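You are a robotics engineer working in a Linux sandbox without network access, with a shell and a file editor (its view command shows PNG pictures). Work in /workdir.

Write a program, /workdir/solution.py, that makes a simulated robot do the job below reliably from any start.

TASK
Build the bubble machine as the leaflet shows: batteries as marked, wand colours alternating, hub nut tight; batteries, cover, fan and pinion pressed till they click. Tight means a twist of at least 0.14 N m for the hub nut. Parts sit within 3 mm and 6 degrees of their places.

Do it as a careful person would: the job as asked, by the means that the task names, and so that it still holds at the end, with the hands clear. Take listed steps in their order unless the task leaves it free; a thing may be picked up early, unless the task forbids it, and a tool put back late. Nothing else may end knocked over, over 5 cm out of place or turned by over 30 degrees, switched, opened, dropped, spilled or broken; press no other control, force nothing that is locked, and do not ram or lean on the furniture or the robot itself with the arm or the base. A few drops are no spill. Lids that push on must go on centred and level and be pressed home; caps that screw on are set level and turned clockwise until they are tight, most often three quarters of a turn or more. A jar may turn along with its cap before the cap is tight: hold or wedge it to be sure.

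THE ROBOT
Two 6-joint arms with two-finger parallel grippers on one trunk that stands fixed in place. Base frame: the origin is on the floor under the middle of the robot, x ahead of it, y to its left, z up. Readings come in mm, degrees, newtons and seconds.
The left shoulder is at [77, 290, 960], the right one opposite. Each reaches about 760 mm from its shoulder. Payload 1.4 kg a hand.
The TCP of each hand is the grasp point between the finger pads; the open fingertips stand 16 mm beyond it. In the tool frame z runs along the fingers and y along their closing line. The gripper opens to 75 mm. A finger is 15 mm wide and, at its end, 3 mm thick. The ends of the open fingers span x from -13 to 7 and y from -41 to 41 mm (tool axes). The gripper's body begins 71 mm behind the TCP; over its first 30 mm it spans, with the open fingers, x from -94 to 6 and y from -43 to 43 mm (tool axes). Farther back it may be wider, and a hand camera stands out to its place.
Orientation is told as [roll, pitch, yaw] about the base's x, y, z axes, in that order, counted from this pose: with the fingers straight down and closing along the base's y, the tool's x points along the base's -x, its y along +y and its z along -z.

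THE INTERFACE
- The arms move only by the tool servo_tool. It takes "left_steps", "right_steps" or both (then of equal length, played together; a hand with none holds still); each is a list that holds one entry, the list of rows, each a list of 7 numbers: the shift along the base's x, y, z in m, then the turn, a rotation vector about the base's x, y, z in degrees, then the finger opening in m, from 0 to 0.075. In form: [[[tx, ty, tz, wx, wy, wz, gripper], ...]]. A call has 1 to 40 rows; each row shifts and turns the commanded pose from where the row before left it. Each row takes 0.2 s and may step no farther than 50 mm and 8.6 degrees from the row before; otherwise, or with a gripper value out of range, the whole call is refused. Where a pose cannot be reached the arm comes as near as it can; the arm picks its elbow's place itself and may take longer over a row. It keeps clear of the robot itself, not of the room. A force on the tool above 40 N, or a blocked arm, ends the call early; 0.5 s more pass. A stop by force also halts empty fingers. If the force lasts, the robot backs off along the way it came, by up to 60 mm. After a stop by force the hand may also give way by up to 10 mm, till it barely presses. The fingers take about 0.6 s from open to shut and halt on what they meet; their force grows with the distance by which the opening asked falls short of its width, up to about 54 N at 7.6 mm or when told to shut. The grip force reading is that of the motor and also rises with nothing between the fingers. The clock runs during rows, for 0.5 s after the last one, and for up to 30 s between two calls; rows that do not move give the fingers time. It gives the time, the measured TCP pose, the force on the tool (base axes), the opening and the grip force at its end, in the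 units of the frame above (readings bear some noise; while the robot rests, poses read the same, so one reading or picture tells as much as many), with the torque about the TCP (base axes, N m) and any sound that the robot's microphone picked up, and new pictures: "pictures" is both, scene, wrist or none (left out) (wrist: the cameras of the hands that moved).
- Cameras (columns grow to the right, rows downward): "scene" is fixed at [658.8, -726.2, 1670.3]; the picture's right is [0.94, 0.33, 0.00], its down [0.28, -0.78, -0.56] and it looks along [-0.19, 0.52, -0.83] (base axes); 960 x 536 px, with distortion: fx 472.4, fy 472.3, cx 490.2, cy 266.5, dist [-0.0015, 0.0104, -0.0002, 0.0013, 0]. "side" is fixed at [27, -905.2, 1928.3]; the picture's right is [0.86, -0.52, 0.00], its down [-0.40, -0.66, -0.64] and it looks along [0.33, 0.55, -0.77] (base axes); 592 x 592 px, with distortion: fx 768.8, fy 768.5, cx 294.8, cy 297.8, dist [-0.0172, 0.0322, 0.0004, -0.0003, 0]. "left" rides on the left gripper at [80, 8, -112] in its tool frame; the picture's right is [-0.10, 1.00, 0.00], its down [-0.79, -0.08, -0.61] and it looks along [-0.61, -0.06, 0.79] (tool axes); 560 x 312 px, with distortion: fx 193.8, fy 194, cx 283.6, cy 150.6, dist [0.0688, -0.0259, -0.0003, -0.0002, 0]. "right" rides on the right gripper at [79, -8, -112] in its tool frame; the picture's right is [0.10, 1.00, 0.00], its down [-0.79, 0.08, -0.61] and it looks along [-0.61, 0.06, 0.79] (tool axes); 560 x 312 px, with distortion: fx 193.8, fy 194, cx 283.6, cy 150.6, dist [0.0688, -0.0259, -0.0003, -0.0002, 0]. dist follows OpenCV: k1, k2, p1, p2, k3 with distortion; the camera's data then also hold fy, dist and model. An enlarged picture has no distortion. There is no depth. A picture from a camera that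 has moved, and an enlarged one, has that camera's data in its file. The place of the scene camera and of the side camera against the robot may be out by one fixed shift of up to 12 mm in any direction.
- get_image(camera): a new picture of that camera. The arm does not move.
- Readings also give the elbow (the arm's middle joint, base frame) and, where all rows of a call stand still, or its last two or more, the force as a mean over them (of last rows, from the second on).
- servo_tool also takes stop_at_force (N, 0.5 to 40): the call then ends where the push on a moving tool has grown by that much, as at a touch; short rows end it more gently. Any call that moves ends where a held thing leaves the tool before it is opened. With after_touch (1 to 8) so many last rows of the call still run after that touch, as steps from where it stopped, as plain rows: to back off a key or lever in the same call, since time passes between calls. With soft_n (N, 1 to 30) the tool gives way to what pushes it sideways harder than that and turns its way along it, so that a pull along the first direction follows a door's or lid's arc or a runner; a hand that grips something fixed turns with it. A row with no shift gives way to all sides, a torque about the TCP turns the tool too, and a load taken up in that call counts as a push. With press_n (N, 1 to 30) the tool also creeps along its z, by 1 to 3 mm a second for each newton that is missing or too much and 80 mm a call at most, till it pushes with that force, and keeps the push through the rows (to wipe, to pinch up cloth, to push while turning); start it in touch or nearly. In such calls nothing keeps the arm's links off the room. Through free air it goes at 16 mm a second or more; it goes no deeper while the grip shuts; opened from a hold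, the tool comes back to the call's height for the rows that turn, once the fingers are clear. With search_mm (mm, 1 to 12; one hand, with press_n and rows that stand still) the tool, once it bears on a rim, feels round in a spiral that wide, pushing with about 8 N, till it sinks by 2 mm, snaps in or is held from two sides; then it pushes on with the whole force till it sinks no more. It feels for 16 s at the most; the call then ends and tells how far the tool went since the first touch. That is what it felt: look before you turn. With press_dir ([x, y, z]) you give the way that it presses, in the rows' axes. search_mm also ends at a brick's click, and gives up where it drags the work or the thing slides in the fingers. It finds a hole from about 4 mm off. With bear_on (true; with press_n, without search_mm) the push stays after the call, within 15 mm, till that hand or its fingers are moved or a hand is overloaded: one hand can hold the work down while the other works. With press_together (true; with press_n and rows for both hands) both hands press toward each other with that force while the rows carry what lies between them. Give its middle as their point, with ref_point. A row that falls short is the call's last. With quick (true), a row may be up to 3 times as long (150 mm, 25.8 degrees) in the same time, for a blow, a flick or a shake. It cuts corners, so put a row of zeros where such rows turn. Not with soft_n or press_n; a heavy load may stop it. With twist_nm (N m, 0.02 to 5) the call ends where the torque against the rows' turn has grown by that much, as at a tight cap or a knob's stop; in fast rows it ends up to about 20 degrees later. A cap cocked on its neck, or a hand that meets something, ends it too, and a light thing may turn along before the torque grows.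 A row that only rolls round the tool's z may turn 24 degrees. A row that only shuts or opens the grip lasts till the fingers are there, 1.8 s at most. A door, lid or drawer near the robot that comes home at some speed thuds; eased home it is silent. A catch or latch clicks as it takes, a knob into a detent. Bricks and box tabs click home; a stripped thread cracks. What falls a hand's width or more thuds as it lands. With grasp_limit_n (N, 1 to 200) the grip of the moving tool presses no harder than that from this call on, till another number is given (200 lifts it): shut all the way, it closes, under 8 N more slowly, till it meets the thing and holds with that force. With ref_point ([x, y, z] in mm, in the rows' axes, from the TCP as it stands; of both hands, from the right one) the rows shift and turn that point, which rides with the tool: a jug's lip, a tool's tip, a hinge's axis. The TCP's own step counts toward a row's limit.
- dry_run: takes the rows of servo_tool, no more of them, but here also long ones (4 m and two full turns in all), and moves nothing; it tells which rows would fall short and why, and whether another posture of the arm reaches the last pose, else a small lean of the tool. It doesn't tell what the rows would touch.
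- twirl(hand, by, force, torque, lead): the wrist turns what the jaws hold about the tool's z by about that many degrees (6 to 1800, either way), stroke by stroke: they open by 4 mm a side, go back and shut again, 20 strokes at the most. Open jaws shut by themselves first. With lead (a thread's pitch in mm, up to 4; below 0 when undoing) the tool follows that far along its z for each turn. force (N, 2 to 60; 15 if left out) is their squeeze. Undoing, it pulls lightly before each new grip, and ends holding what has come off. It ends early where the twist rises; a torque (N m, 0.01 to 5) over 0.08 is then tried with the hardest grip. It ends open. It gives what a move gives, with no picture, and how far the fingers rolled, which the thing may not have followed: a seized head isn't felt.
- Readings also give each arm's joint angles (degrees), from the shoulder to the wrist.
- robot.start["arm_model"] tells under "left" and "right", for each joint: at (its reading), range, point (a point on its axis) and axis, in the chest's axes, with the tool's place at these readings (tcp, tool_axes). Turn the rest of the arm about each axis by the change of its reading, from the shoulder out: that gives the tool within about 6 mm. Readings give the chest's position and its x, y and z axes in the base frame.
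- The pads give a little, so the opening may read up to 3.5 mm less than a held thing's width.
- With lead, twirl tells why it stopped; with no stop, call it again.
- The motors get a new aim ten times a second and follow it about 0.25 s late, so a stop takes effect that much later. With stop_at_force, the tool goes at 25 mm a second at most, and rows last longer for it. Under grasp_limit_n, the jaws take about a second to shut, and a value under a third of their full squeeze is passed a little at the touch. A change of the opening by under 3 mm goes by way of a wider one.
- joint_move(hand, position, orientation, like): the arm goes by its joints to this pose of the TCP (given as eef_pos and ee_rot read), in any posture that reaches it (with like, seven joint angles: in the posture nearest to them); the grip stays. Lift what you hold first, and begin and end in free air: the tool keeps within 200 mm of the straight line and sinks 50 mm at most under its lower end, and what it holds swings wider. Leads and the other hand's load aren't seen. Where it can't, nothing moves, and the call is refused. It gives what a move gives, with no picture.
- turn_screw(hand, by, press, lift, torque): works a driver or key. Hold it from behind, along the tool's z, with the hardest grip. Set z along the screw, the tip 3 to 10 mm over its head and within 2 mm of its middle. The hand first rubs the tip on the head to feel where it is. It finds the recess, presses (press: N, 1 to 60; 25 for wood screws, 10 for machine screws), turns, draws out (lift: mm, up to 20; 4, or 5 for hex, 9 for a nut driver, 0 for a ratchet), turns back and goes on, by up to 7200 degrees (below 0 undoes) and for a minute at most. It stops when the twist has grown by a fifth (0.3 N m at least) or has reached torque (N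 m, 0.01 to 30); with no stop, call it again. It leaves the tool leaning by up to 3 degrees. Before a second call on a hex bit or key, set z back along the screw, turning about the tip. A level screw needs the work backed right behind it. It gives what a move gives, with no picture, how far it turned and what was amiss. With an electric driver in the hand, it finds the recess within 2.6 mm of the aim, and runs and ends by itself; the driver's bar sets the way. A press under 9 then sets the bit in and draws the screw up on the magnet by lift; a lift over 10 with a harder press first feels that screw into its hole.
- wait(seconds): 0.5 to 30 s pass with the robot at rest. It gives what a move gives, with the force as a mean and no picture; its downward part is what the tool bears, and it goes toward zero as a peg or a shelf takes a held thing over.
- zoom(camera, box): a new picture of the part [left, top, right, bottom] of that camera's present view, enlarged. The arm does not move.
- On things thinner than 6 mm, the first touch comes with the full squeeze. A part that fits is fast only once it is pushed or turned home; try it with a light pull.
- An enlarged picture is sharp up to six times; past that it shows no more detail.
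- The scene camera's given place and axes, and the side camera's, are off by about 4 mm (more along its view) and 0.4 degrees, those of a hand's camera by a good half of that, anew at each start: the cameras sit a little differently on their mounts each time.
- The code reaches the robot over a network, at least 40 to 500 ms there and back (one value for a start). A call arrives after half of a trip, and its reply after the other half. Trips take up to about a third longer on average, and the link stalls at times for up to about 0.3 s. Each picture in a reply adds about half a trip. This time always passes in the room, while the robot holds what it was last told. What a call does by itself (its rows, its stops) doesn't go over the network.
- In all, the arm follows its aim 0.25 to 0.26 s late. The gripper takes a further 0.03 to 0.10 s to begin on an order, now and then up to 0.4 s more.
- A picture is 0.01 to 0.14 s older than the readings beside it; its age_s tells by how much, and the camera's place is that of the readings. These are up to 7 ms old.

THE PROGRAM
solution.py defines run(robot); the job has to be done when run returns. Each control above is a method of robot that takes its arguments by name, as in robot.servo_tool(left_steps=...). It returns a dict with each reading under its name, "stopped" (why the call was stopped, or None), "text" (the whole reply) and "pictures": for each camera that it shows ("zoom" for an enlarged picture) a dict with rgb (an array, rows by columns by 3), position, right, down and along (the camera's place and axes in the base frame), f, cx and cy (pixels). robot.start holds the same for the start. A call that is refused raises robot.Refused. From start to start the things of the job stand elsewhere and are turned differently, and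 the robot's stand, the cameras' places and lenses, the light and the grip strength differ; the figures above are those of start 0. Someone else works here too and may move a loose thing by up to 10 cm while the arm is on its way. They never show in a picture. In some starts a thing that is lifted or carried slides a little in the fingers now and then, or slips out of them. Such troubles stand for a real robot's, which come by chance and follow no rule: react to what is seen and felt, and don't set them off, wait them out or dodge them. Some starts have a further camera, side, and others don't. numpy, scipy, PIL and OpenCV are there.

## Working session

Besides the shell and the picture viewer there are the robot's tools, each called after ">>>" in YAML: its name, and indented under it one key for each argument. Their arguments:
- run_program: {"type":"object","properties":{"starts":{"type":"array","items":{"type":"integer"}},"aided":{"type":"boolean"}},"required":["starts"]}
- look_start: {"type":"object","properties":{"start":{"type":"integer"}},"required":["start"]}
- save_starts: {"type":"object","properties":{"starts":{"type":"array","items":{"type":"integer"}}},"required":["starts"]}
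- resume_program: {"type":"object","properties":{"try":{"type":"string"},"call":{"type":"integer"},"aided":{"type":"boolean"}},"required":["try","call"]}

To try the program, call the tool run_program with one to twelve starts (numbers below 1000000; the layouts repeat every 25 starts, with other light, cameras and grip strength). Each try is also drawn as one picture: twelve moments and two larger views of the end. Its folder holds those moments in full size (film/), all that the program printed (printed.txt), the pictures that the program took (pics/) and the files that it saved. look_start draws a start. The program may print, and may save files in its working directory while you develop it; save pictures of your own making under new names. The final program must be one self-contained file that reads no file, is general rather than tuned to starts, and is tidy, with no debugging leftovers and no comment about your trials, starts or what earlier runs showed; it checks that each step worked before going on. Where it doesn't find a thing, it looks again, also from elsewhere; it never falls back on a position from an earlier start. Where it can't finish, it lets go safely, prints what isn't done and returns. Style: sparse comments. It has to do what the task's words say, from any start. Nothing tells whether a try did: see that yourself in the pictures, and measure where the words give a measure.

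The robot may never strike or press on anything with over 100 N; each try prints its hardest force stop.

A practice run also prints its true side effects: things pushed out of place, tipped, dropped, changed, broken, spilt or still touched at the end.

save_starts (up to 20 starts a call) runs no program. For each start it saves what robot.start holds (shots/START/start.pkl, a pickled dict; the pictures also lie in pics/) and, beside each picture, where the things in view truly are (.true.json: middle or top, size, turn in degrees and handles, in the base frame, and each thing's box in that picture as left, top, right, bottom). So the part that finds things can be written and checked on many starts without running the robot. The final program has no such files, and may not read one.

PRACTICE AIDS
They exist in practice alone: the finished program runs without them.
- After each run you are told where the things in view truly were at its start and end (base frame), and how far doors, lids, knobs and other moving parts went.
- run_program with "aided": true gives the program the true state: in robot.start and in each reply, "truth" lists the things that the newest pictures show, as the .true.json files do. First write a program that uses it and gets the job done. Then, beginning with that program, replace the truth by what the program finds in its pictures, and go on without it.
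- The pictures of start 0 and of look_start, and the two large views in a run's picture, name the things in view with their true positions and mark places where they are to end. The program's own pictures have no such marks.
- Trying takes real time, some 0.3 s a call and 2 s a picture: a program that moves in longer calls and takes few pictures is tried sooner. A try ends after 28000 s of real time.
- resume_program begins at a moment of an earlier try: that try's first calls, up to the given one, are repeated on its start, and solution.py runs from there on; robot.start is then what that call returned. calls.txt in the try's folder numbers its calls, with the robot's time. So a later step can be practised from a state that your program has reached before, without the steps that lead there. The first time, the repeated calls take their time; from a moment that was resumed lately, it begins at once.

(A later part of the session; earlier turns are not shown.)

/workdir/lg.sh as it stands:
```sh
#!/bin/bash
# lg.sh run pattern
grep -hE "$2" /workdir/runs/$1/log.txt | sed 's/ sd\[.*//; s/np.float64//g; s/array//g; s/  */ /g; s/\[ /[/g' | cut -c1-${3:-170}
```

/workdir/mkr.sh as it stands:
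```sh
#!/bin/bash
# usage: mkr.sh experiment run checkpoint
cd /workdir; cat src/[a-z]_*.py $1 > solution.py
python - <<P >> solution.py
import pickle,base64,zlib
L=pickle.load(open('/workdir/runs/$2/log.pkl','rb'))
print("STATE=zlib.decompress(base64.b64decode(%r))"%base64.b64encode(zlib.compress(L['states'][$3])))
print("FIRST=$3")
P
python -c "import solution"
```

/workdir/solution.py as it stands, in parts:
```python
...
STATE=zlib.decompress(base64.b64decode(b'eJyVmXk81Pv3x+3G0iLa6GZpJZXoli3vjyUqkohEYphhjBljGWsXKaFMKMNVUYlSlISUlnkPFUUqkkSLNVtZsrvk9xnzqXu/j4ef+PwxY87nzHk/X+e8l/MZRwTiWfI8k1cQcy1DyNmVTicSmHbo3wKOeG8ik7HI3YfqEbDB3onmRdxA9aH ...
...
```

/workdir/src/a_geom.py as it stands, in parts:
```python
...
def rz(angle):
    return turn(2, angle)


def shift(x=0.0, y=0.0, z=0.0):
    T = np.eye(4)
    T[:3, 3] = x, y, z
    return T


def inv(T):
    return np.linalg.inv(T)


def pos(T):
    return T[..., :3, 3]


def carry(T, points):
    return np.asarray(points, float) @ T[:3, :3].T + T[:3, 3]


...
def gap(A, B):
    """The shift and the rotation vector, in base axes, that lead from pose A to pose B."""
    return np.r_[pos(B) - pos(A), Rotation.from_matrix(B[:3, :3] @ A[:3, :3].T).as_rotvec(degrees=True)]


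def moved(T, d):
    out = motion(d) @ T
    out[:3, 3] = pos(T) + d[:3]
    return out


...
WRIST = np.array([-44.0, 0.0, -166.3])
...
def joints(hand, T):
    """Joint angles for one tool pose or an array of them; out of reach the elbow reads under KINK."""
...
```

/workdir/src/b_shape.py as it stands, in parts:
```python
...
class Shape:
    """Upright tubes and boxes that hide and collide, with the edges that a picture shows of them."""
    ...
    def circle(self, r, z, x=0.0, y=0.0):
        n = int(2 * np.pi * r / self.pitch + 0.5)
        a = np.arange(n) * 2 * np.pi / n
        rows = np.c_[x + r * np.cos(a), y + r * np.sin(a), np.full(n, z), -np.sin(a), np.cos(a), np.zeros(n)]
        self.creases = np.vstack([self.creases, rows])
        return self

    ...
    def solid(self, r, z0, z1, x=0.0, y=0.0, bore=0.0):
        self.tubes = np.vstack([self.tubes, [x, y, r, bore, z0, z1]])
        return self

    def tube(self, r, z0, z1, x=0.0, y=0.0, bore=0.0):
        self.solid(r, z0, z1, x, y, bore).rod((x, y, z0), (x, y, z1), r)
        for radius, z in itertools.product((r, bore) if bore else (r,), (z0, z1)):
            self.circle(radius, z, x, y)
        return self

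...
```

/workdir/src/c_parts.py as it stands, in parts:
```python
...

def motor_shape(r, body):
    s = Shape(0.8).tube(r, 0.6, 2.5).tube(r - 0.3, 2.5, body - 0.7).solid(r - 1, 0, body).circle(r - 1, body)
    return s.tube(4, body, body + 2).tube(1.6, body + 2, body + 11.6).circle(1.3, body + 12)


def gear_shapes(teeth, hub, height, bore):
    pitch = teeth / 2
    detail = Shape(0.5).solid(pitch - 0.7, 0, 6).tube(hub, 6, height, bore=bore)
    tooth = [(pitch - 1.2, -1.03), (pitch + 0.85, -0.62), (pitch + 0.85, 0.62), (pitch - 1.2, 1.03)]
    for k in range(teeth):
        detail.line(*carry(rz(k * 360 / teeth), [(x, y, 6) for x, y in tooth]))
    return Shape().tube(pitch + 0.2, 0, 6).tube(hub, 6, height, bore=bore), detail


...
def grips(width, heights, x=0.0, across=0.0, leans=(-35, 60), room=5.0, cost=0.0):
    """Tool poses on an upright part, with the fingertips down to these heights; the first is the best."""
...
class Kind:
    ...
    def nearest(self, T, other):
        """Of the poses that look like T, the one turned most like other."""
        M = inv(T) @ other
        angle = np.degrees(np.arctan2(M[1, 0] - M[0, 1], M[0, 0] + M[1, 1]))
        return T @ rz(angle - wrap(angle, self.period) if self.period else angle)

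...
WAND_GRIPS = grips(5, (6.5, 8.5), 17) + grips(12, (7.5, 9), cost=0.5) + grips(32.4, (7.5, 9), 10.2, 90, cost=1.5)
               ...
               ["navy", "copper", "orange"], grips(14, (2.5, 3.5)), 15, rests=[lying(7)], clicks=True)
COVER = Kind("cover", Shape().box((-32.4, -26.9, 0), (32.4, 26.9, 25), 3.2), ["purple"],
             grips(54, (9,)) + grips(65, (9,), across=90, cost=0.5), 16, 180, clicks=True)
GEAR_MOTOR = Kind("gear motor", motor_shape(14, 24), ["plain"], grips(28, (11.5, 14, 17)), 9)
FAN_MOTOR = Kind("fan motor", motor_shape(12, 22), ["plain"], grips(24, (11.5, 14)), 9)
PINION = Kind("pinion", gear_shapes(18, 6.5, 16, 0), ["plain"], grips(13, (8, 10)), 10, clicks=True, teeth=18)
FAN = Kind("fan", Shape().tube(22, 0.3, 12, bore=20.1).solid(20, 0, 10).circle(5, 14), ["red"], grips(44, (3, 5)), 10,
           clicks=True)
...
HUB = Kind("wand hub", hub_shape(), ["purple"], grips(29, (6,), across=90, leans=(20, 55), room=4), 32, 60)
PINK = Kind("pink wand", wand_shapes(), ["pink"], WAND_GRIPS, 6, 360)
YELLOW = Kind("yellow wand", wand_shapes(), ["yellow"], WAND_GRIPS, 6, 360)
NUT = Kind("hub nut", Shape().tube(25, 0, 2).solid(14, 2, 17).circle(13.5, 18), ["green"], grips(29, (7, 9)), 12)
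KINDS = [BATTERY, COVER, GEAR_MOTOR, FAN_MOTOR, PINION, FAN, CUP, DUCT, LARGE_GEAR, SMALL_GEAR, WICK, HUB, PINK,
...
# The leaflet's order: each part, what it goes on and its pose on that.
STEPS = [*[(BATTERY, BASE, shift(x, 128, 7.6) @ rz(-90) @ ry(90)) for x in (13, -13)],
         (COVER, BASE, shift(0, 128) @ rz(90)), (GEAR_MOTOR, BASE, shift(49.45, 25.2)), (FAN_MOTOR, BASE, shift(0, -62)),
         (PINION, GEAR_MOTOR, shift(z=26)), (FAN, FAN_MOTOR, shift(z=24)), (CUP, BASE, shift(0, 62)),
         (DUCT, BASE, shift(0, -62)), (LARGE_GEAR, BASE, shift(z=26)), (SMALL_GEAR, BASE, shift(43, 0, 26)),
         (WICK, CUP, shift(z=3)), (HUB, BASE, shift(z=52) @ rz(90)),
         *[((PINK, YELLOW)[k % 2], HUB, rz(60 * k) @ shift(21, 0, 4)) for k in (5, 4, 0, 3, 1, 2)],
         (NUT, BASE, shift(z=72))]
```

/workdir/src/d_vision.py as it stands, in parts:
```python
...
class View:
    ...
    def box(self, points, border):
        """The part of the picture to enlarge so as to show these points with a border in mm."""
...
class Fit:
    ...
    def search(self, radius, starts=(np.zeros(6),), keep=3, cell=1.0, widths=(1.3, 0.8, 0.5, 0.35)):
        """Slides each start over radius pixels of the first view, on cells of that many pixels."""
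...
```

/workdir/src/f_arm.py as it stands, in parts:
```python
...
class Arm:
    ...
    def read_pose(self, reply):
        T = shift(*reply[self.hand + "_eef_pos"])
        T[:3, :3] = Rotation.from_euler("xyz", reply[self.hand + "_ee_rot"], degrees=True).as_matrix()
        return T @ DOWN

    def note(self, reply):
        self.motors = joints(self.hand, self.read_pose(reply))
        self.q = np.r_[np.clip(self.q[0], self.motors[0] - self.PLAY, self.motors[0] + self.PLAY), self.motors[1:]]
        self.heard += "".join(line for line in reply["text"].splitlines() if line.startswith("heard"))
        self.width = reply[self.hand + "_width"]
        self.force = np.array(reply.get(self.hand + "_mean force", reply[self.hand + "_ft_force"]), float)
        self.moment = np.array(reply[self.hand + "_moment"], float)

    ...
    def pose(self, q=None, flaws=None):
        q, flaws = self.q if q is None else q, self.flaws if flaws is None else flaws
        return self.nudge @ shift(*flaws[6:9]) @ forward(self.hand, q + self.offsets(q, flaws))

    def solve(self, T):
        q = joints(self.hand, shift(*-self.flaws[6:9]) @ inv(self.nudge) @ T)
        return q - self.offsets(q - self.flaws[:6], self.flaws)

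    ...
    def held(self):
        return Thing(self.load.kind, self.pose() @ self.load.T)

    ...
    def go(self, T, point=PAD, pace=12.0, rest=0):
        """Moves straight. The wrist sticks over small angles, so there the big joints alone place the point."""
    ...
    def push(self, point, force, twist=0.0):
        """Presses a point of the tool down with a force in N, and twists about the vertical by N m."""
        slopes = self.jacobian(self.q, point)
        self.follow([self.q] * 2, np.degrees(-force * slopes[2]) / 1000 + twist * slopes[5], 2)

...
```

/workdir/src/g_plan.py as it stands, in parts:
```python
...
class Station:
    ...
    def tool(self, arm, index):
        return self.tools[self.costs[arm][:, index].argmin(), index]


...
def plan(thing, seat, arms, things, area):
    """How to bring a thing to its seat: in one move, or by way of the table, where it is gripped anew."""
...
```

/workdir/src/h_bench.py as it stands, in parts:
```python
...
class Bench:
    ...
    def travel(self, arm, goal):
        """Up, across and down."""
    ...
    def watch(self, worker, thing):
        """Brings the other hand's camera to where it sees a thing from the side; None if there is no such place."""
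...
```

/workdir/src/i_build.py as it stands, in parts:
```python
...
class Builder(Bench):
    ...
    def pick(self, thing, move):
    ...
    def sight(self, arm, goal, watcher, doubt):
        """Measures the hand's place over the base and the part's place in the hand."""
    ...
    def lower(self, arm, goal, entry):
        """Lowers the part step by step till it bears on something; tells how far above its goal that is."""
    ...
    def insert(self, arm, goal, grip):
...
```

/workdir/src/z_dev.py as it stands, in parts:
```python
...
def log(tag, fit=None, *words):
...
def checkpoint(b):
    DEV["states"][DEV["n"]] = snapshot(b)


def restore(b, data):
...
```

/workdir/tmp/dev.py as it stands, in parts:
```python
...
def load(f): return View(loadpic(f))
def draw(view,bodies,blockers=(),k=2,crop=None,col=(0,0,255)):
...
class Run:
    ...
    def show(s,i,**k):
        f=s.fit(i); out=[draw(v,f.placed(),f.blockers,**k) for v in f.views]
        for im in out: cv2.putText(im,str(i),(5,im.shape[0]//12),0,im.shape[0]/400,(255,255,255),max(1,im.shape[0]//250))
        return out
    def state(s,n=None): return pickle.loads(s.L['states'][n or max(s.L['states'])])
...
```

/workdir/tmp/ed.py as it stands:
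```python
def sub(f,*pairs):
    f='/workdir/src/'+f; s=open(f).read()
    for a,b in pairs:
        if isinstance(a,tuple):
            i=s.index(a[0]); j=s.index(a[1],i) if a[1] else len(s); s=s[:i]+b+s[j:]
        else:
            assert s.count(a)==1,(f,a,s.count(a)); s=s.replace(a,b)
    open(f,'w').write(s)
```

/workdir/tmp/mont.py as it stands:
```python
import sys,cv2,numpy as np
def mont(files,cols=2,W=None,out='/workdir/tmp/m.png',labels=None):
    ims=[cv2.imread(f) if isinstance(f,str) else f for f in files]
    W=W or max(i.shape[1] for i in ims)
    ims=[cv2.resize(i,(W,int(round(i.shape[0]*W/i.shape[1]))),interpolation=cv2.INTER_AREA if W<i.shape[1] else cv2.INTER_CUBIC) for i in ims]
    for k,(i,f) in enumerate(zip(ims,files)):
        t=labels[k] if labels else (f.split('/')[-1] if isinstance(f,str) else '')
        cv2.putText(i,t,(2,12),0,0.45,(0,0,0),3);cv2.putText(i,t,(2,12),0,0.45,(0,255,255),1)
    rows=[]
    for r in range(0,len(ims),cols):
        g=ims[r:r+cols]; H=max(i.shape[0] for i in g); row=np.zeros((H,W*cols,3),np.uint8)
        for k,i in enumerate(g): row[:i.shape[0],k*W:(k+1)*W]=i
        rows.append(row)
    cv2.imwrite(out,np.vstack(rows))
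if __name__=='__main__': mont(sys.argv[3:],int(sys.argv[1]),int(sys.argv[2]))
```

```bash
cd /workdir; python - <<'E'
import sys; sys.path.insert(0,'tmp')
from ed import sub
sub('c_parts.py',
(('def motor_shape','def gear_shapes'),'''def motor_shape(r, height):
    s = Shape(0.8).tube(r, 0.9, 4).tube(r, 4, 23).solid(r - 1, 0, 24).circle(r - 1, 24)
    return s.tube(3.9, 24, 26).tube(1.9, 26, height - 0.1)


'''),
('Shape().box((-32.4, -26.9, 0), (32.4, 26.9, 25), 3.2)','Shape().box((-32.35, -26.6, -1.4), (32.35, 26.6, 22.3), 1.9)'),
('motor_shape(14, 24)','motor_shape(14, 36)'),('motor_shape(12, 22)','motor_shape(12, 34)'),
('grips(44, (3, 5)), 10,','grips(44, (3, 5)), 8,'),
('Shape().tube(25, 0, 2).solid(14, 2, 17).circle(13.5, 18), ["green"], grips(29, (7, 9)), 12)','Shape().tube(25, 0, 2.4).solid(14.4, 2, 17).circle(13.5, 18.5), ["green"], grips(30, (6.5, 8.5)), 11)'),
('shift(x, 128, 7.6)','shift(x, 128.7, 8.9)'),('(FAN, FAN_MOTOR, shift(z=24))','(FAN, FAN_MOTOR, shift(z=26))'),
('shift(21, 0, 4)','shift(21, 0, 2.8)'),
('["pink"], WAND_GRIPS, 6','["pink"], WAND_GRIPS, 7'),('["yellow"], WAND_GRIPS, 6','["yellow"], WAND_GRIPS, 7'))
E
cat > exp/e12.py <<'E'
def experiment(robot):
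    b=Builder(robot); restore(b,STATE)
    nut=next(t for t in b.loose if t.kind is NUT)
    seat=b.fitted[0].T@shift(z=72)
    moves=plan(nut,seat,b.arms,[t for t in b.things if t is not nut],b.area)
    log('PLAN',None,[(m.arm.hand,m.cost,m.arm.solve(m.give)) for m in moves])
    arm=moves[0].arm
    goal=NUT.nearest(seat,b.pick(nut,moves[0]))
    b.travel(arm,shift(z=21)@goal@inv(arm.load.T))
    w=b.watch(arm,arm.held())
    b.sight(arm,goal,w,3)
    checkpoint(b)
    for k in range(3):
        point=pos(arm.load.T)
        arm.go(shift(z=16)@goal@inv(arm.load.T),point,4,1)
        b.sight(arm,goal,None,.7)
        b.lower(arm,goal,11)
        for f in (5,10):
            arm.push(point,f); log('press',None,f,gap(goal,arm.held().T),arm.force,arm.moment)
        arm.push(point,2)
        b.sight(arm,goal,w,1)
        log('seated',None,gap(goal,arm.held().T))
        checkpoint(b)
E
./mkr.sh exp/e12.py 014_start11 225
```

```text
(no output)
```

>>> resume_program:
  try: "014_start11"
  call: 225

```text
start 11: the program ran to its end; ended at 358 s after 27 calls; force stops 0; side effects: none; picture: runs/015_start11/film.png
truly, at the start (base frame, mm): fan motor middle [614.0, -10.0, 757.0], turned -62.0 degrees; gear motor middle [344.0, 5.0, 758.0], turned 86.0 degrees; fan duct middle [455.0, 203.0, 765.0], turned 90.0 degrees; small gear middle [372.0, 377.0, 749.0], turned -159.0 degrees; large gear middle [627.0, 417.0, 753.0], turned 59.0 degrees; wick holder middle [548.0, -521.0, 755.0], turned 38.0 degrees; foam wick middle [367.0, -205.0, 763.0], turned 153.0 degrees; wand hub middle [536.0, -350.0, 745.0], turned -47.0 degrees; yellow bubble wand middle [289.0, -260.0, 748.0], turned -80.0 degrees; pink bubble wand middle [260.0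, -71.0, 748.0], turned -65.0 degrees; yellow bubble wand middle [326.0, -421.0, 748.0], turned -37.0 degrees; pink bubble wand middle [350.0, -652.0, 748.0], turned -22.0 degrees; yellow bubble wand middle [348.0, -575.0, 748.0], turned 68.0 degrees; pink bubble wand middle [385.0, -301.0, 748.0], turned 111.0 degrees; battery middle [302.0, 51.0, 747.0], turned -93.0 degrees; battery middle [480.0, 102.0, 747.0], turned -58.0 degrees
truly, at the end (base frame, mm): fan motor middle [614.0, -10.0, 757.0], turned -62.0 degrees; gear motor middle [344.0, 5.0, 758.0], turned 86.0 degrees; fan duct middle [455.0, 203.0, 765.0], turned 90.0 degrees; small gear middle [372.0, 377.0, 749.0], turned -159.0 degrees; large gear middle [461.0, -154.0, 798.0], turned 2.0 degrees; wick holder middle [459.0, -92.0, 774.0], turned 68.0 degrees; foam wick middle [367.0, -205.0, 763.0], turned 153.0 degrees; wand hub middle [461.0, -154.0, 816.0], turned -27.0 degrees; yellow bubble wand middle [502.0, -174.0, 822.0], turned -27.0 degrees; pink bubble wand middle [463.0, -200.0, 822.0], turned -87.0 degrees; yellow bubble wand middle [326.0, -421.0, 748.0], turned -37.0 degrees; pink bubble wand middle [350.0, -652.0, 748.0], turned -22.0 degrees; yellow bubble wand middle [348.0, -575.0, 748.0], turned 68.0 degrees; pink bubble wand middle [385.0, -301.0, 748.0], turned 111.0 degrees; battery middle [302.0, 51.0, 747.0], turned -93.0 degrees; battery middle [480.0, 102.0, 747.0], turned -58.0 degrees
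NUT.nearest(seat,b.pick(nut,moves[0]))
                          ~~~~~~^^^^^^^^^^^^^^
  File "solution.py", line 1352, in pick
    raise Setback("the grip missed")
<run_path>.Setback: the grip missed

calls 252 sim 358 wall 61 cpu 2
```

```bash
cd /workdir; ./lg.sh 015_start11 'PLAN|grip|SAID|in hand|lower|press|seated'
```

```text
[230 304s] PLAN [('right', (6.433525622997284), ([18.83, 36.23, 85.08, 46.44, 2.62, 1.62]))]
[251 357s] gripped 0.00 30 [-0.09 0.18 0.46]
 raise Setback("the grip missed")
<run_path>.Setback: the grip missed
```

```bash
cd /workdir; ./lg.sh 015_start11 '^\[' | head -40; cd tmp; cat > v2.py <<'E'
from dev import *
R=Run('015_start11')
ims=[]
for i in range(len(R.L['fits'])): ims+=R.show(i,k=1)
mont(ims+[cv2.imread(sorted(glob.glob(R.dir+'/film/*'))[-1])],3,500)
for c in R.L['calls'][-2:]: print(c[2],c[3]['text'])
E
python v2.py
```

```text
[230 304s] PLAN [('right', (6.433525622997284), ([18.83, 36.23, 85.08, 46.44, 2.62, 1.62]))]
[232 309s] locate right #0 score 0.41 n1401 d[0. -0.09 -1.24 0.26 -0.14 0.18]
[233 309s] measure hub nut #1 score 0.82 n235 d[1.02 -0.07 0.8 0.1 -0.16 0. ]
[233 309s] pick miss [-0.01 0.75 -110.6 ] [0.4 -0.7 0.3]
[235 313s] measure hub nut #2 score 0.83 n234 d[-0.32 0.42 0.25 0.1 0.06 -0. ]
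[235 313s] pick miss [-0.78 1.44 -90.67] [0.3 2. 1.3]
[237 317s] measure hub nut #3 score 0.82 n235 d[-0.13 -0.09 -0.09 -0.03 0.13 -0. ]
[237 317s] pick miss [0.76 1.95 -78.21] [0.6 0.3 0.1]
[238 320s] pick miss [1.91 2.93 -73.48] [-0.4 0.1 0.9]
[239 324s] pick miss [1.94 2.42 -72.71] [-0.5 0.4 1.2]
[240 327s] pick miss [3. 1.67 -72.5 ] [0.3 0.6 1.1]
[241 330s] pick miss [3.41 2.04 -71.49] [0.7 0.8 1.2]
[242 333s] pick miss [4.64 2.24 -70.85] [0.3 0.8 1. ]
[244 336s] measure hub nut #4 score 0.82 n234 d[0.3 -0.08 -0.08 0.04 -0.19 0. ]
[244 336s] pick miss [4.24 1.89 -69.57] [0.1 0.2 0.1]
[245 340s] pick miss [4.86 2.92 -69.3 ] [-0.1 1.3 -0.4]
[246 343s] pick miss [6.86 3.88 -67.23] [0.3 -0.7 0.2]
[247 346s] pick miss [7.08 4.58 -66.85] [-1.3 0.7 1.1]
[248 349s] pick miss [7.22 4.41 -66.72] [0.2 0.7 0.7]
[249 352s] pick miss [8.04 4.22 -65.29] [1.2 1.2 0.2]
[251 357s] gripped 0.00 30 [-0.09 0.18 0.46]
[252 358s] Traceback (most recent call last):
{'right_steps': [[[0.0, 0.0, 0.0, 0.0, 0.0, 0.0, 0.0], [0.0, 0.0, 0.0, 0.0, 0.0, 0.0, 0.0]]], 'grasp_limit_n': 30} t: 356.8
left_eef_pos: [211.4, 497.3, 993.6]
left_ee_rot: [1.0, -1.9, 39.5]
left_ft_force: [0.0, 0.6, -0.3]
left_mean force: [0.3, 0.07, -0.14]
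left_moment: [0.04, 0.02, 0.0]
left_width: 25.7
left_grip_force: 0.1
left_joint angles: [-50.2, 2.4, 0.0, 98.7, 76.8, 90.7, -10.7]
left_elbow: [80.0, 324.1, 1224.2]
right_eef_pos: [329.5, -142.5, 823.7]
right_ee_rot: [2.4, -10.7, 27.5]
right_ft_force: [0.4, 1.2, 0.0]
right_mean force: [-0.09, 0.18, 0.46]
right_moment: [-0.04, 0.02, -0.03]
right_width: 0.0
right_grip_force: 40.1
right_joint angles: [29.0, 18.3, 0.0, 120.0, 30.9, 87.9, 1.5]
right_elbow: [150.1, -250.1, 1211.0]
right joints allow a turn about the tool's z of: [120.0, -120.0]
chest position: [0.0, -0.1, 960.0]
chest axes: [[1.0, 0.0, 0.0], [0.0, 1.0, 0.0], [0.0, 0.0, 1.0]]
{'right_steps': [[[0.0, 0.0, 0.0, 0.0, 0.0, 0.0, 0.04], [0.0, 0.0, 0.0, 0.0, 0.0, 0.0, 0.04]]]} t: 358.1
left_eef_pos: [211.4, 497.3, 993.6]
left_ee_rot: [1.0, -1.9, 39.5]
left_ft_force: [0.4, 0.4, 0.0]
left_mean force: [0.41, 0.15, -0.04]
left_moment: [-0.01, 0.01, 0.03]
left_width: 25.7
left_grip_force: 0.0
left_joint angles: [-50.2, 2.4, 0.0, 98.8, 76.8, 90.7, -10.7]
left_elbow: [80.0, 324.1, 1224.2]
right_eef_pos: [329.4, -142.6, 823.6]
right_ee_rot: [2.4, -10.7, 27.5]
right_ft_force: [-1.0, 0.5, 0.0]
right_mean force: [-0.27, 0.09, 0.43]
right_moment: [0.0, -0.03, -0.01]
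right_width: 40.0
right_grip_force: 0.1
right_joint angles: [29.0, 18.3, 0.0, 120.0, 31.0, 87.9, 1.5]
right_elbow: [150.1, -250.1, 1211.0]
right joints allow a turn about the tool's z of: [120.0, -120.0]
chest position: [0.0, -0.1, 960.0]
chest axes: [[1.0, 0.0, 0.0], [0.0, 1.0, 0.0], [0.0, 0.0, 1.0]]
```

View /workdir/tmp/m.png

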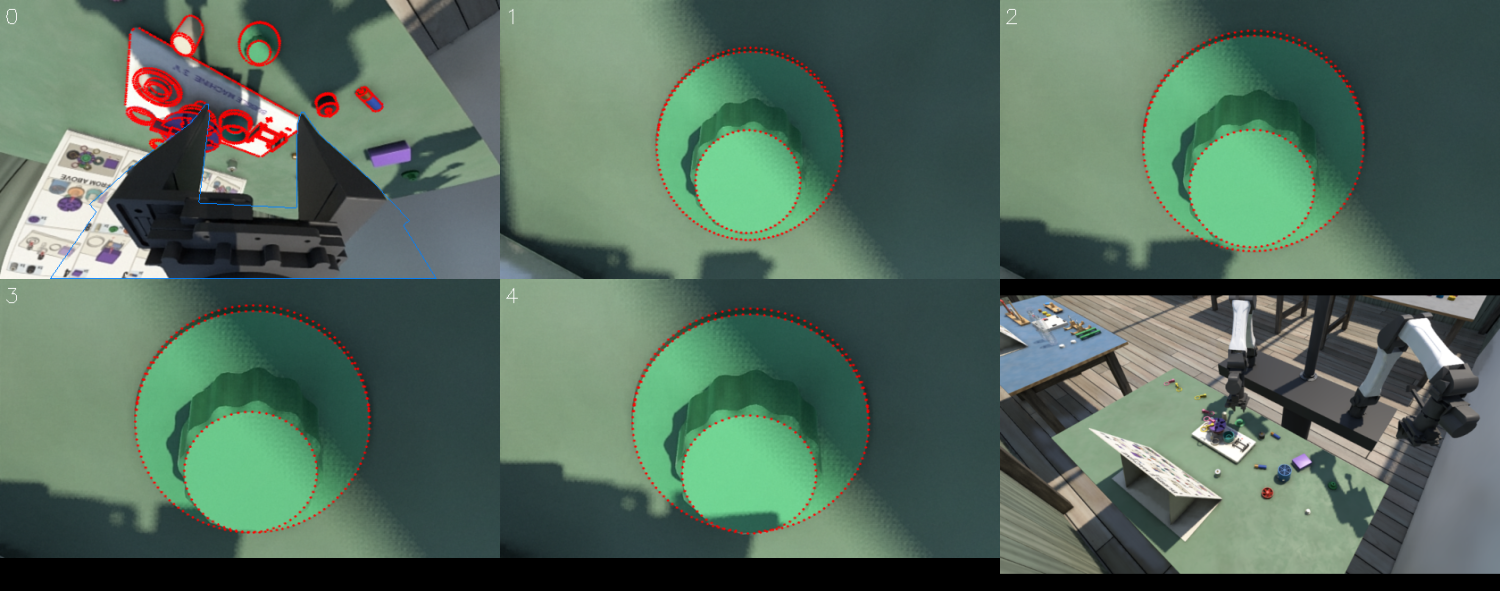

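```bash
cd /workdir/tmp; cat > v2.py <<'E'
from dev import *
s=Run('014_start11').state(225)
R=Run('015_start11')
T=s['arms'][1]['command']; print(pos(T))
for n,name,a,r in R.L['calls'][:12]:
    if name=='servo_tool' and 'right_steps' in a:
        for row in a['right_steps'][0]: T=moved(T,np.r_[np.array(row[:3])*1000,row[3:6]])
    if 'right_eef_pos' in r: print(n,name,[len(v[0]) for k,v in a.items() if 'steps' in k],pos(T),r['right_eef_pos'],r['t'])
R=Run('014_start11')
for n,name,a,r in R.L['calls'][-4:]: print(n,name,r.get('right_eef_pos'),r.get('t'))
E
python v2.py; sed -n '208,232p' ../runs/015_start11/calls.txt | tr '\n' ';'
```

```text
[ 292.3 -122.7  809. ]
226 wait [] [ 292.3 -122.7  809. ] [296.9, -122.8, 892.7] 303.9
231 servo_tool [18] [ 332.9 -138.2  787.4] [337.6, -136.6, 871.8] 308.7
234 servo_tool [16] [ 333.8 -139.8  768.3] [339.0, -138.3, 852.1] 313.2
236 servo_tool [15] [ 332.1 -139.1  754.8] [337.3, -138.4, 839.5] 317.0
222 servo_tool [334.4, -182.7, 890.8] 296.4
223 zoom None None
224 servo_tool [297.0, -122.7, 892.9] 302.7
225 zoom None None
208 274.7 s servo_tool;209 275.9 s servo_tool;210 276.0 s zoom;211 276.1 s zoom;212 277.2 s wait;213 277.3 s get_image;214 277.4 s get_image;215 277.5 s get_image;216 277.6 s get_image;217 283.5 s servo_tool;218 288.6 s servo_tool;219 288.6 s zoom;220 292.2 s servo_tool;221 292.2 s zoom;222 296.4 s servo_tool;223 296.5 s zoom;224 302.7 s servo_tool;225 302.8 s zoom;226 303.9 s wait;227 304.0 s get_image;228 304.1 s get_image;229 304.2 s get_image;230 304.3 s get_image;231 308.7 s servo_tool;232 308.7 s get_image;
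```

```bash
cd /workdir/tmp; cat > v2.py <<'E'
from dev import *
s=Run('013_start11').state(211)
R=Run('014_start11')
T=s['arms'][1]['command']; print(pos(T))
for n,name,a,r in R.L['calls']:
    if name=='servo_tool' and 'right_steps' in a:
        for row in a['right_steps'][0]: T=moved(T,np.r_[np.array(row[:3])*1000,row[3:6]])
    if 'right_eef_pos' in r: print(n,name,[(k,len(v[0])) for k,v in a.items() if 'steps' in k],pos(T),r['right_eef_pos'],r['t'])
R=Run('013_start11')
for n,name,a,r in R.L['calls'][206:212]: print(n,name,r.get('right_eef_pos'),r.get('t'))
E
python v2.py; cat ../runs/014_start11/log.txt | cut -c1-200 | head
```

```text
[ 464.7 -196.   860.5]
212 wait [] [ 464.7 -196.   860.5] [463.3, -196.7, 857.3] 277.2
217 servo_tool [('left_steps', 26)] [ 464.7 -196.   860.5] [463.9, -196.8, 858.0] 283.5
218 servo_tool [('right_steps', 26)] [ 290.7 -164.   744.8] [295.1, -161.3, 829.1] 288.6
220 servo_tool [('right_steps', 14)] [ 292.5 -164.7  782.8] [297.2, -163.7, 866.3] 292.2
222 servo_tool [('right_steps', 17)] [ 330.1 -184.9  807. ] [334.4, -182.7, 890.8] 296.4
224 servo_tool [('right_steps', 27)] [ 292.3 -122.7  809. ] [297.0, -122.7, 892.9] 302.7
207 zoom None None
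208 servo_tool [460.5, -196.3, 836.6] 274.7
209 servo_tool [463.4, -196.8, 857.3] 275.9
210 zoom None None
211 zoom None None
212 servo_tool [348.0, -641.4, 798.3] 282.9
[218 289s] SAID right hand out of reach, approached as far as the arm can: row 22 (row 22: the arm would meet the robot's body; short by 15.0 mm and 0.0 degrees)
[219 289s] measure hub nut #0 score 0.75 n211 d[-0.57  0.94  0.75  0.17 -0.12  0.  ] sd[0.28 0.18 0.23 0.19 0.2  0.  ]
[221 292s] measure hub nut #1 score 0.79 n227 d[-0.2   0.32  0.63  0.18 -0.12  0.  ] sd[0.18 0.12 0.34 0.21 0.22 0.  ]
[223 296s] measure hub nut #2 score 0.81 n199 d[ 0.62 -0.88  0.76  0.26  0.01 -0.  ] sd[0.05 0.16 0.41 0.24 0.26 0.  ]
[225 303s] measure hub nut #3 score 0.71 n200 d[-0.97  0.4   0.35 -0.01 -0.1   0.  ] sd[0.17 0.07 0.45 0.26 0.25 0.  ]
```

```bash
cd /workdir; python - <<'E'
s=open('exp/e12.py').read()
s=s.replace("    nut=next","""    arm=b.arms[1]
    r=robot.wait(seconds=.5)
    r=robot.joint_move(hand='right',position=r['right_eef_pos'],orientation=r['right_ee_rot'],like=r['right_joint angles'])
    log('JM',None,r['text'].replace('\\n','|'))
    arm.command=arm.read_pose(robot.start); arm.note(r)
    for d in ((20,0,20),(-20,0,-20),(20,0,20)):
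        arm.go(shift(*d)@arm.pose()); log('sync',None,joints('right',arm.command)-arm.motors,arm.trail)
    for y,z,lean,j6 in itertools.product((-100,-300,-480),(750,800,860),(0,25,50),(0,80)):
        T=tool((420,y,z),0,lean)@rz(j6)
        g=gap(arm.command,T)
        r=robot.dry_run(right_steps=[[[*(g[:3]/1000).tolist(),*g[3:].tolist(),.04]]+[[-.008,0,0,0,0,0,.04]]*39])
        log('DRY',None,y,z,lean,j6,r['text'][:300].replace('\\n','|'))
    nut=next""",1)
open('exp/e13.py','w').write(s)
E
./mkr.sh exp/e13.py 014_start11 225
```

```text
(no output)
```

>>> resume_program:
  try: "014_start11"
  call: 225

```text
start 11: the program ran to its end; ended at 365 s after 112 calls; force stops 0; side effects: bm nut is still touched; picture: runs/016_start11/film.png
truly, at the start (base frame, mm): fan motor middle [614.0, -10.0, 757.0], turned -62.0 degrees; gear motor middle [344.0, 5.0, 758.0], turned 86.0 degrees; fan duct middle [455.0, 203.0, 765.0], turned 90.0 degrees; small gear middle [372.0, 377.0, 749.0], turned -159.0 degrees; large gear middle [627.0, 417.0, 753.0], turned 59.0 degrees; wick holder middle [548.0, -521.0, 755.0], turned 38.0 degrees; foam wick middle [367.0, -205.0, 763.0], turned 153.0 degrees; wand hub middle [536.0, -350.0, 745.0], turned -47.0 degrees; yellow bubble wand middle [289.0, -260.0, 748.0], turned -80.0 degrees; pink bubble wand middle [260.0, -71.0, 748.0], turned -65.0 degrees; yellow bubble wand middle [326.0, -421.0, 748.0], turned -37.0 degrees; pink bubble wand middle [350.0, -652.0, 748.0], turned -22.0 degrees; yellow bubble wand middle [348.0, -575.0, 748.0], turned 68.0 degrees; pink bubble wand middle [385.0, -301.0, 748.0], turned 111.0 degrees; battery middle [302.0, 51.0, 747.0], turned -93.0 degrees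; battery middle [480.0, 102.0, 747.0], turned -58.0 degrees
truly, at the end (base frame, mm): fan motor middle [614.0, -10.0, 757.0], turned -62.0 degrees; gear motor middle [344.0, 5.0, 758.0], turned 86.0 degrees; fan duct middle [455.0, 203.0, 765.0], turned 90.0 degrees; small gear middle [372.0, 377.0, 749.0], turned -159.0 degrees; large gear middle [458.0, -154.0, 798.0], turned 1.0 degrees; wick holder middle [456.0, -93.0, 774.0], turned 68.0 degrees; foam wick middle [367.0, -205.0, 763.0], turned 153.0 degrees; wand hub middle [458.0, -154.0, 816.0], turned -28.0 degrees; yellow bubble wand middle [499.0, -175.0, 822.0], turned -27.0 degrees; pink bubble wand middle [460.0, -201.0, 822.0], turned -87.0 degrees; yellow bubble wand middle [326.0, -421.0, 748.0], turned -37.0 degrees; pink bubble wand middle [350.0, -652.0, 748.0], turned -22.0 degrees; yellow bubble wand middle [348.0, -575.0, 748.0], turned 68.0 degrees; pink bubble wand middle [385.0, -301.0, 748.0], turned 111.0 degrees; battery middle [302.0, 51.0, 747.0], turned -93.0 degrees; battery middle [480.0, 102.0, 747.0], turned -58.0 degrees
calls 337 sim 365 wall 149 cpu 5
```

```bash
cd /workdir; ./lg.sh 016_start11 'JM|sync' 900 | sed 's/left_[^|]*|//g'; ./lg.sh 016_start11 'DRY' 330 | head -4;  ./lg.sh 016_start11 'PLAN|grip|heard|in hand|lower|press|seated' | grep -v JM
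```

```text
[232 306s] JM t: 306.2|right_eef_pos: [296.5, -122.9, 892.8]|right_ee_rot: [-2.2, 8.1, -23.6]|right_ft_force: [0.0, 0.7, 0.1]|right_moment: [0.02, -0.02, -0.01]|right_width: 9.5|right_grip_force: 0.0|right_joint angles: [27.4, 19.8, 0.0, 103.3, 63.7, 85.0, 50.6]|right_elbow: [156.9, -249.9, 1208.0]|chest position: [0.0, -0.1, 960.0]|chest axes: [[1.0, 0.0, 0.0], [0.0, 1.0, 0.0], [0.0, 0.0, 1.0]]
[233 308s] sync [-0.24 0.89 -1.1 0.61 0.1 0.31] [[-0.25 -0.72 -0.77 -0.63 -0.26 -0.34]
[234 309s] sync [0.47 -0.63 0.25 -0.05 -0.04 -0.53] [[-0.25 -0.7 -0.77 -0.53 -0.26 -0.39]
[235 310s] sync [-0.35 0.63 -0.88 0.32 0.15 0.25] [[-0.28 -0.7 -0.8 -0.53 -0.26 -0.39]
[236 310s] DRY -100 750 0 0 right hand would fall short: row 23, 24, 25, 26, 27, 28, 29, 30, 31, 32, 33, 34, 35, 36, 37, 38, 39, 40 (row 23: the arm would meet the robot's body; short by 10.0 mm and 0.0 degrees; no clear posture reaches the last pose from here)
[237 310s] DRY -100 750 0 80 right hand would fall short: row 23, 24, 25, 26, 27, 28, 29, 30, 31, 32, 33, 34, 35, 36, 37, 38, 39, 40 (row 23: joint 6 at its end (1 is at the shoulder); short by 7.0 mm and 0.0 degrees; no clear posture reaches the last pose from here)
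[238 310s] DRY -100 750 25 0 right hand would fall short: row 16, 17, 18, 19, 20, 21, 22, 23, 24, 25, 26, 27, 28, 29, 30, 31, 32, 33, 34, 35, 36, 37, 38, 39, 40 (row 16: the arm would meet the robot's body; short by 9.0 mm and 0.0 degrees; no clear posture reaches the last pose from here)
[239 310s] DRY -100 750 25 80 right hand would fall short: row 17, 18, 19, 20, 21, 22, 23, 24, 25, 26, 27, 28, 29, 30, 31, 32, 33, 34, 35, 36, 37, 38, 39, 40 (row 17: joint 6 at its end (1 is at the shoulder); short by 9.0 mm and 0.0 degrees; no clear posture reaches the last pose from here)
[289 310s] PLAN [('right', (6.433525622997284), ([18.83, 36.23, 85.08, 46.44, 2.62, 1.62]))]
[301 326s] gripped 28.60 30 [0.19 0.29 -0.25]
[306 336s] in hand hub nut #8 score 0.73 n308 d[0.05 0.07 0.13 0.19 0.37 -0.05]
[308 339s] in hand hub nut #10 score 0.74 n186 d[0.09 -0.03 -0.2 -0.2 0.07 0.06]
[309 340s] lower 10.28 [0.46 -0.44 9.82 0.03 -0.11 0.32] [1.4 -0.1 0.9]
[310 341s] lower 6.78 [-0.48 -0.42 7.18 0.08 0.02 0.45] [1. 0.2 3.1]
[311 342s] lower -2.22 [-0.03 -0.6 6.6 -0. -0.02 0.25] [0.3 -0.8 8.1]
[312 343s] press 5 [-0.68 -1.2 6.68 -0.13 0.04 0.31] [-0.39 0.32 6.8 ] [-0.1 -0.05 0.02]
[313 345s] press 10 [-1.1 -1.35 6.16 -0.17 0.13 0.31] [0.65 0.23 10.82] [-0.07 -0.03 0.01]
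[316 346s] in hand hub nut #13 score 0.75 n306 d[-0.13 0.02 0.22 0.01 0.05 -0. ]
[316 346s] seated [-0.01 -0.33 7.35 -0.08 -0.11 0.34]
[318 348s] in hand hub nut #15 score 0.71 n186 d[0.1 -0.02 -0.21 -0.08 0.08 0.02]
[319 349s] lower 13.32 [1.84 0.83 16.28 0.19 -0.25 0. ] [1.1 -0.3 0.1]
[320 350s] lower 9.82 [0.19 0.33 10.15 0.25 -0.12 0.03] [-0.3 0.5 1.5]
[321 351s] lower 6.32 [-0.1 -0.19 8.75 0.24 -0.12 0.03] [0.3 -0.4 0.8]
[322 352s] lower -2.68 [-0.49 -0.3 6.49 0.05 0.12 -0.08] [0.1 -0.6 10.2]
[323 353s] press 5 [-0.76 -0.77 6.38 -0.08 0.18 -0. ] [0.39 0.06 6.98] [-0.02 -0.03 0.03]
[324 355s] press 10 [-1.33 -1.34 5.94 -0.24 0.34 -0.04] [-0.89 -0.41 10.37] [-0.01 -0.1 0.02]
[327 356s] in hand hub nut #18 score 0.74 n304 d[-0.11 0. 0.2 0.08 -0.14 -0.02]
[327 356s] seated [-0.13 -0.32 7.33 -0.03 -0.18 -0.1 ]
[329 358s] in hand hub nut #20 score 0.73 n186 d[0.09 0. -0.18 -0.01 0.13 0. ]
[330 359s] lower 11.11 [1.19 1.03 12.56 0.27 -0.07 -0.28] [2.6 1.7 0.3]
[331 360s] lower 7.61 [-0.33 -0.32 6.53 0.23 0.02 -0.27] [-1. 1.3 1.7]
[332 361s] lower -1.39 [-0.42 -0.28 6.44 0.14 -0.01 -0.28] [-1.8 -1.4 5. ]
[333 362s] press 5 [-0.83 -0.79 6.33 0.01 0.04 -0.27] [-0.46 0.26 6.26] [-0.09 -0.06 -0.02]
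[334 364s] press 10 [-1.39 -1. 5.98 -0.06 0.23 -0.25] [-0.61 0.28 10.58] [0.01 -0.08 0.02]
[337 365s] in hand hub nut #23 score 0.76 n293 d[-0.01 0.01 0.02 0.2 0.14 -0.05]
[337 365s] seated [-0.26 -0.37 7.39 -0.14 -0.07 -0.28]
```

```bash
cd /workdir/tmp; cat > v2.py <<'E'
from dev import *
import re
for l in open('/workdir/runs/016_start11/log.txt'):
    m=re.search(r'DRY (\S+) (\S+) (\S+) (\S+) .*?\(row (\d+): ([^;]*)',l)
    if m:
        y,z,lean,j6,row=map(int,m.groups()[:5]); x=420-8*(row-1.5)
        T=tool((x,y,z),0,lean)@rz(j6)
        if 'joint' in m[6]: continue
        print(y,z,lean,j6,x,m[6][-12:],'cam',carry(T,(87,0,-121)).round(),'wrist',carry(T,WRIST).round(),joints('right',T).round())
v=load('/workdir/start0/pics/000_scene'); 
v=load(glob.glob('/workdir/runs/014_start11/pics/247_scene.png')[0]);w=load(glob.glob('/workdir/runs/014_start11/pics/248_side.png')[0])
S=Shape().box((-60,-400,830),(160,400,893))
mont([draw(v,[(S,np.eye(4))],k=1),draw(w,[(S,np.eye(4))],k=1)],2,700)
E
python v2.py
```

```text
-100 750 0 0 248.0 robot's body cam [ 161. -100.  871.] wrist [ 292. -100.  916.] [ 41.  30. 126.  24.  -0. -41.]
-100 750 25 0 304.0 robot's body cam [ 174. -100.  823.] wrist [ 274. -100.  919.] [ 43.  25. 136.   1. -17. -40.]
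-100 750 50 0 296.0 robot's body cam [ 147. -100.  761.] wrist [ 197. -100.  891.] [ 56.  27. 153. -33. -39. -43.]
-100 750 50 80 320.0 robot's body cam [218. -14. 816.] wrist [ 198. -143.  863.] [  49.   36.  161.  -55.  -35. -116.]
-100 800 0 0 168.0 robot's body cam [  81. -100.  921.] wrist [ 212. -100.  966.] [ 53.  12. 137.  31.  -0. -53.]
-100 800 25 0 288.0 robot's body cam [ 158. -100.  873.] wrist [ 258. -100.  969.] [ 45.  13. 136.  13. -17. -43.]
-100 800 50 0 320.0 robot's body cam [ 171. -100.  811.] wrist [ 221. -100.  941.] [ 51.  14. 149. -20. -37. -39.]
-100 860 0 0 168.0 robot's body cam [  81. -100.  981.] wrist [ 212. -100. 1026.] [ 53.   2. 131.  47.  -0. -53.]
-100 860 25 0 168.0 robot's body cam [  38. -100.  933.] wrist [ 138. -100. 1029.] [ 69.  -9. 141.  39. -23. -67.]
-100 860 50 0 168.0 robot's body cam [  19. -100.  871.] wrist [  69. -100. 1001.] [ 87.  -6. 146.  37. -50. -86.]
-300 750 0 0 248.0 robot's body cam [ 161. -300.  871.] wrist [ 292. -300.  916.] [  0.  19. 145.  16.  -0.   0.]
-300 750 0 80 208.0 robot's body cam [ 193. -214.  871.] wrist [ 216. -343.  916.] [-16.   9. 161.  10.  -0. -64.]
-300 750 25 0 304.0 robot's body cam [ 174. -300.  823.] wrist [ 274. -300.  919.] [  0.  13. 157. -15.  -0.   0.]
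-300 750 25 80 248.0 robot's body cam [ 183. -214.  853.] wrist [ 185. -343.  904.] [-19.   9. 175. -28.   8. -63.]
-300 800 0 0 216.0 robot's body cam [ 129. -300.  921.] wrist [ 260. -300.  966.] [  0.   2. 149.  30.  -0.   0.]
-300 800 0 80 192.0 robot's body cam [ 177. -214.  921.] wrist [ 200. -343.  966.] [-17. -11. 160.  31.  -0. -63.]
-300 800 25 0 288.0 robot's body cam [ 158. -300.  873.] wrist [ 258. -300.  969.] [  0.  -5. 157.   4.  -0.   0.]
-300 800 25 80 232.0 robot's body cam [ 167. -214.  903.] wrist [ 169. -343.  954.] [-22. -25. 173.   8.   9. -60.]
-300 800 50 0 320.0 robot's body cam [ 171. -300.  811.] wrist [ 221. -300.  941.] [  0.  -1. 174. -43.  -0.   0.]
-300 860 0 0 224.0 robot's body cam [ 137. -300.  981.] wrist [ 268. -300. 1026.] [  0.  -7. 140.  47.  -0.   0.]
-300 860 0 80 176.0 robot's body cam [ 161. -214.  981.] wrist [ 184. -343. 1026.] [-19. -28. 153.  55.  -0. -61.]
-300 860 25 0 264.0 robot's body cam [ 134. -300.  933.] wrist [ 234. -300. 1029.] [  0. -24. 152.  27.  -0.   0.]
-300 860 25 80 192.0 robot's body cam [ 127. -214.  963.] wrist [ 129. -343. 1014.] [-32. -55. 165.  48.  13. -50.]
-300 860 50 0 256.0 robot's body cam [ 107. -300.  871.] wrist [ 157. -300. 1001.] [  0. -60. 174.  16.  -0.   0.]
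-480 750 0 80 192.0 robot's body cam [ 177. -394.  871.] wrist [ 200. -523.  916.] [-58.  24. 137.  19.  -0. -22.]
-480 750 25 80 248.0 robot's body cam [ 183. -394.  853.] wrist [ 185. -523.  904.] [-61.  24. 143.   0.  22. -22.]
-480 750 50 80 288.0 robot's body cam [ 186. -394.  816.] wrist [ 166. -523.  863.] [-65.  35. 149. -31.  44. -26.]
-480 800 50 80 280.0 robot's body cam [ 178. -394.  866.] wrist [ 158. -523.  913.] [-66.  19. 150. -15.  45. -24.]
```

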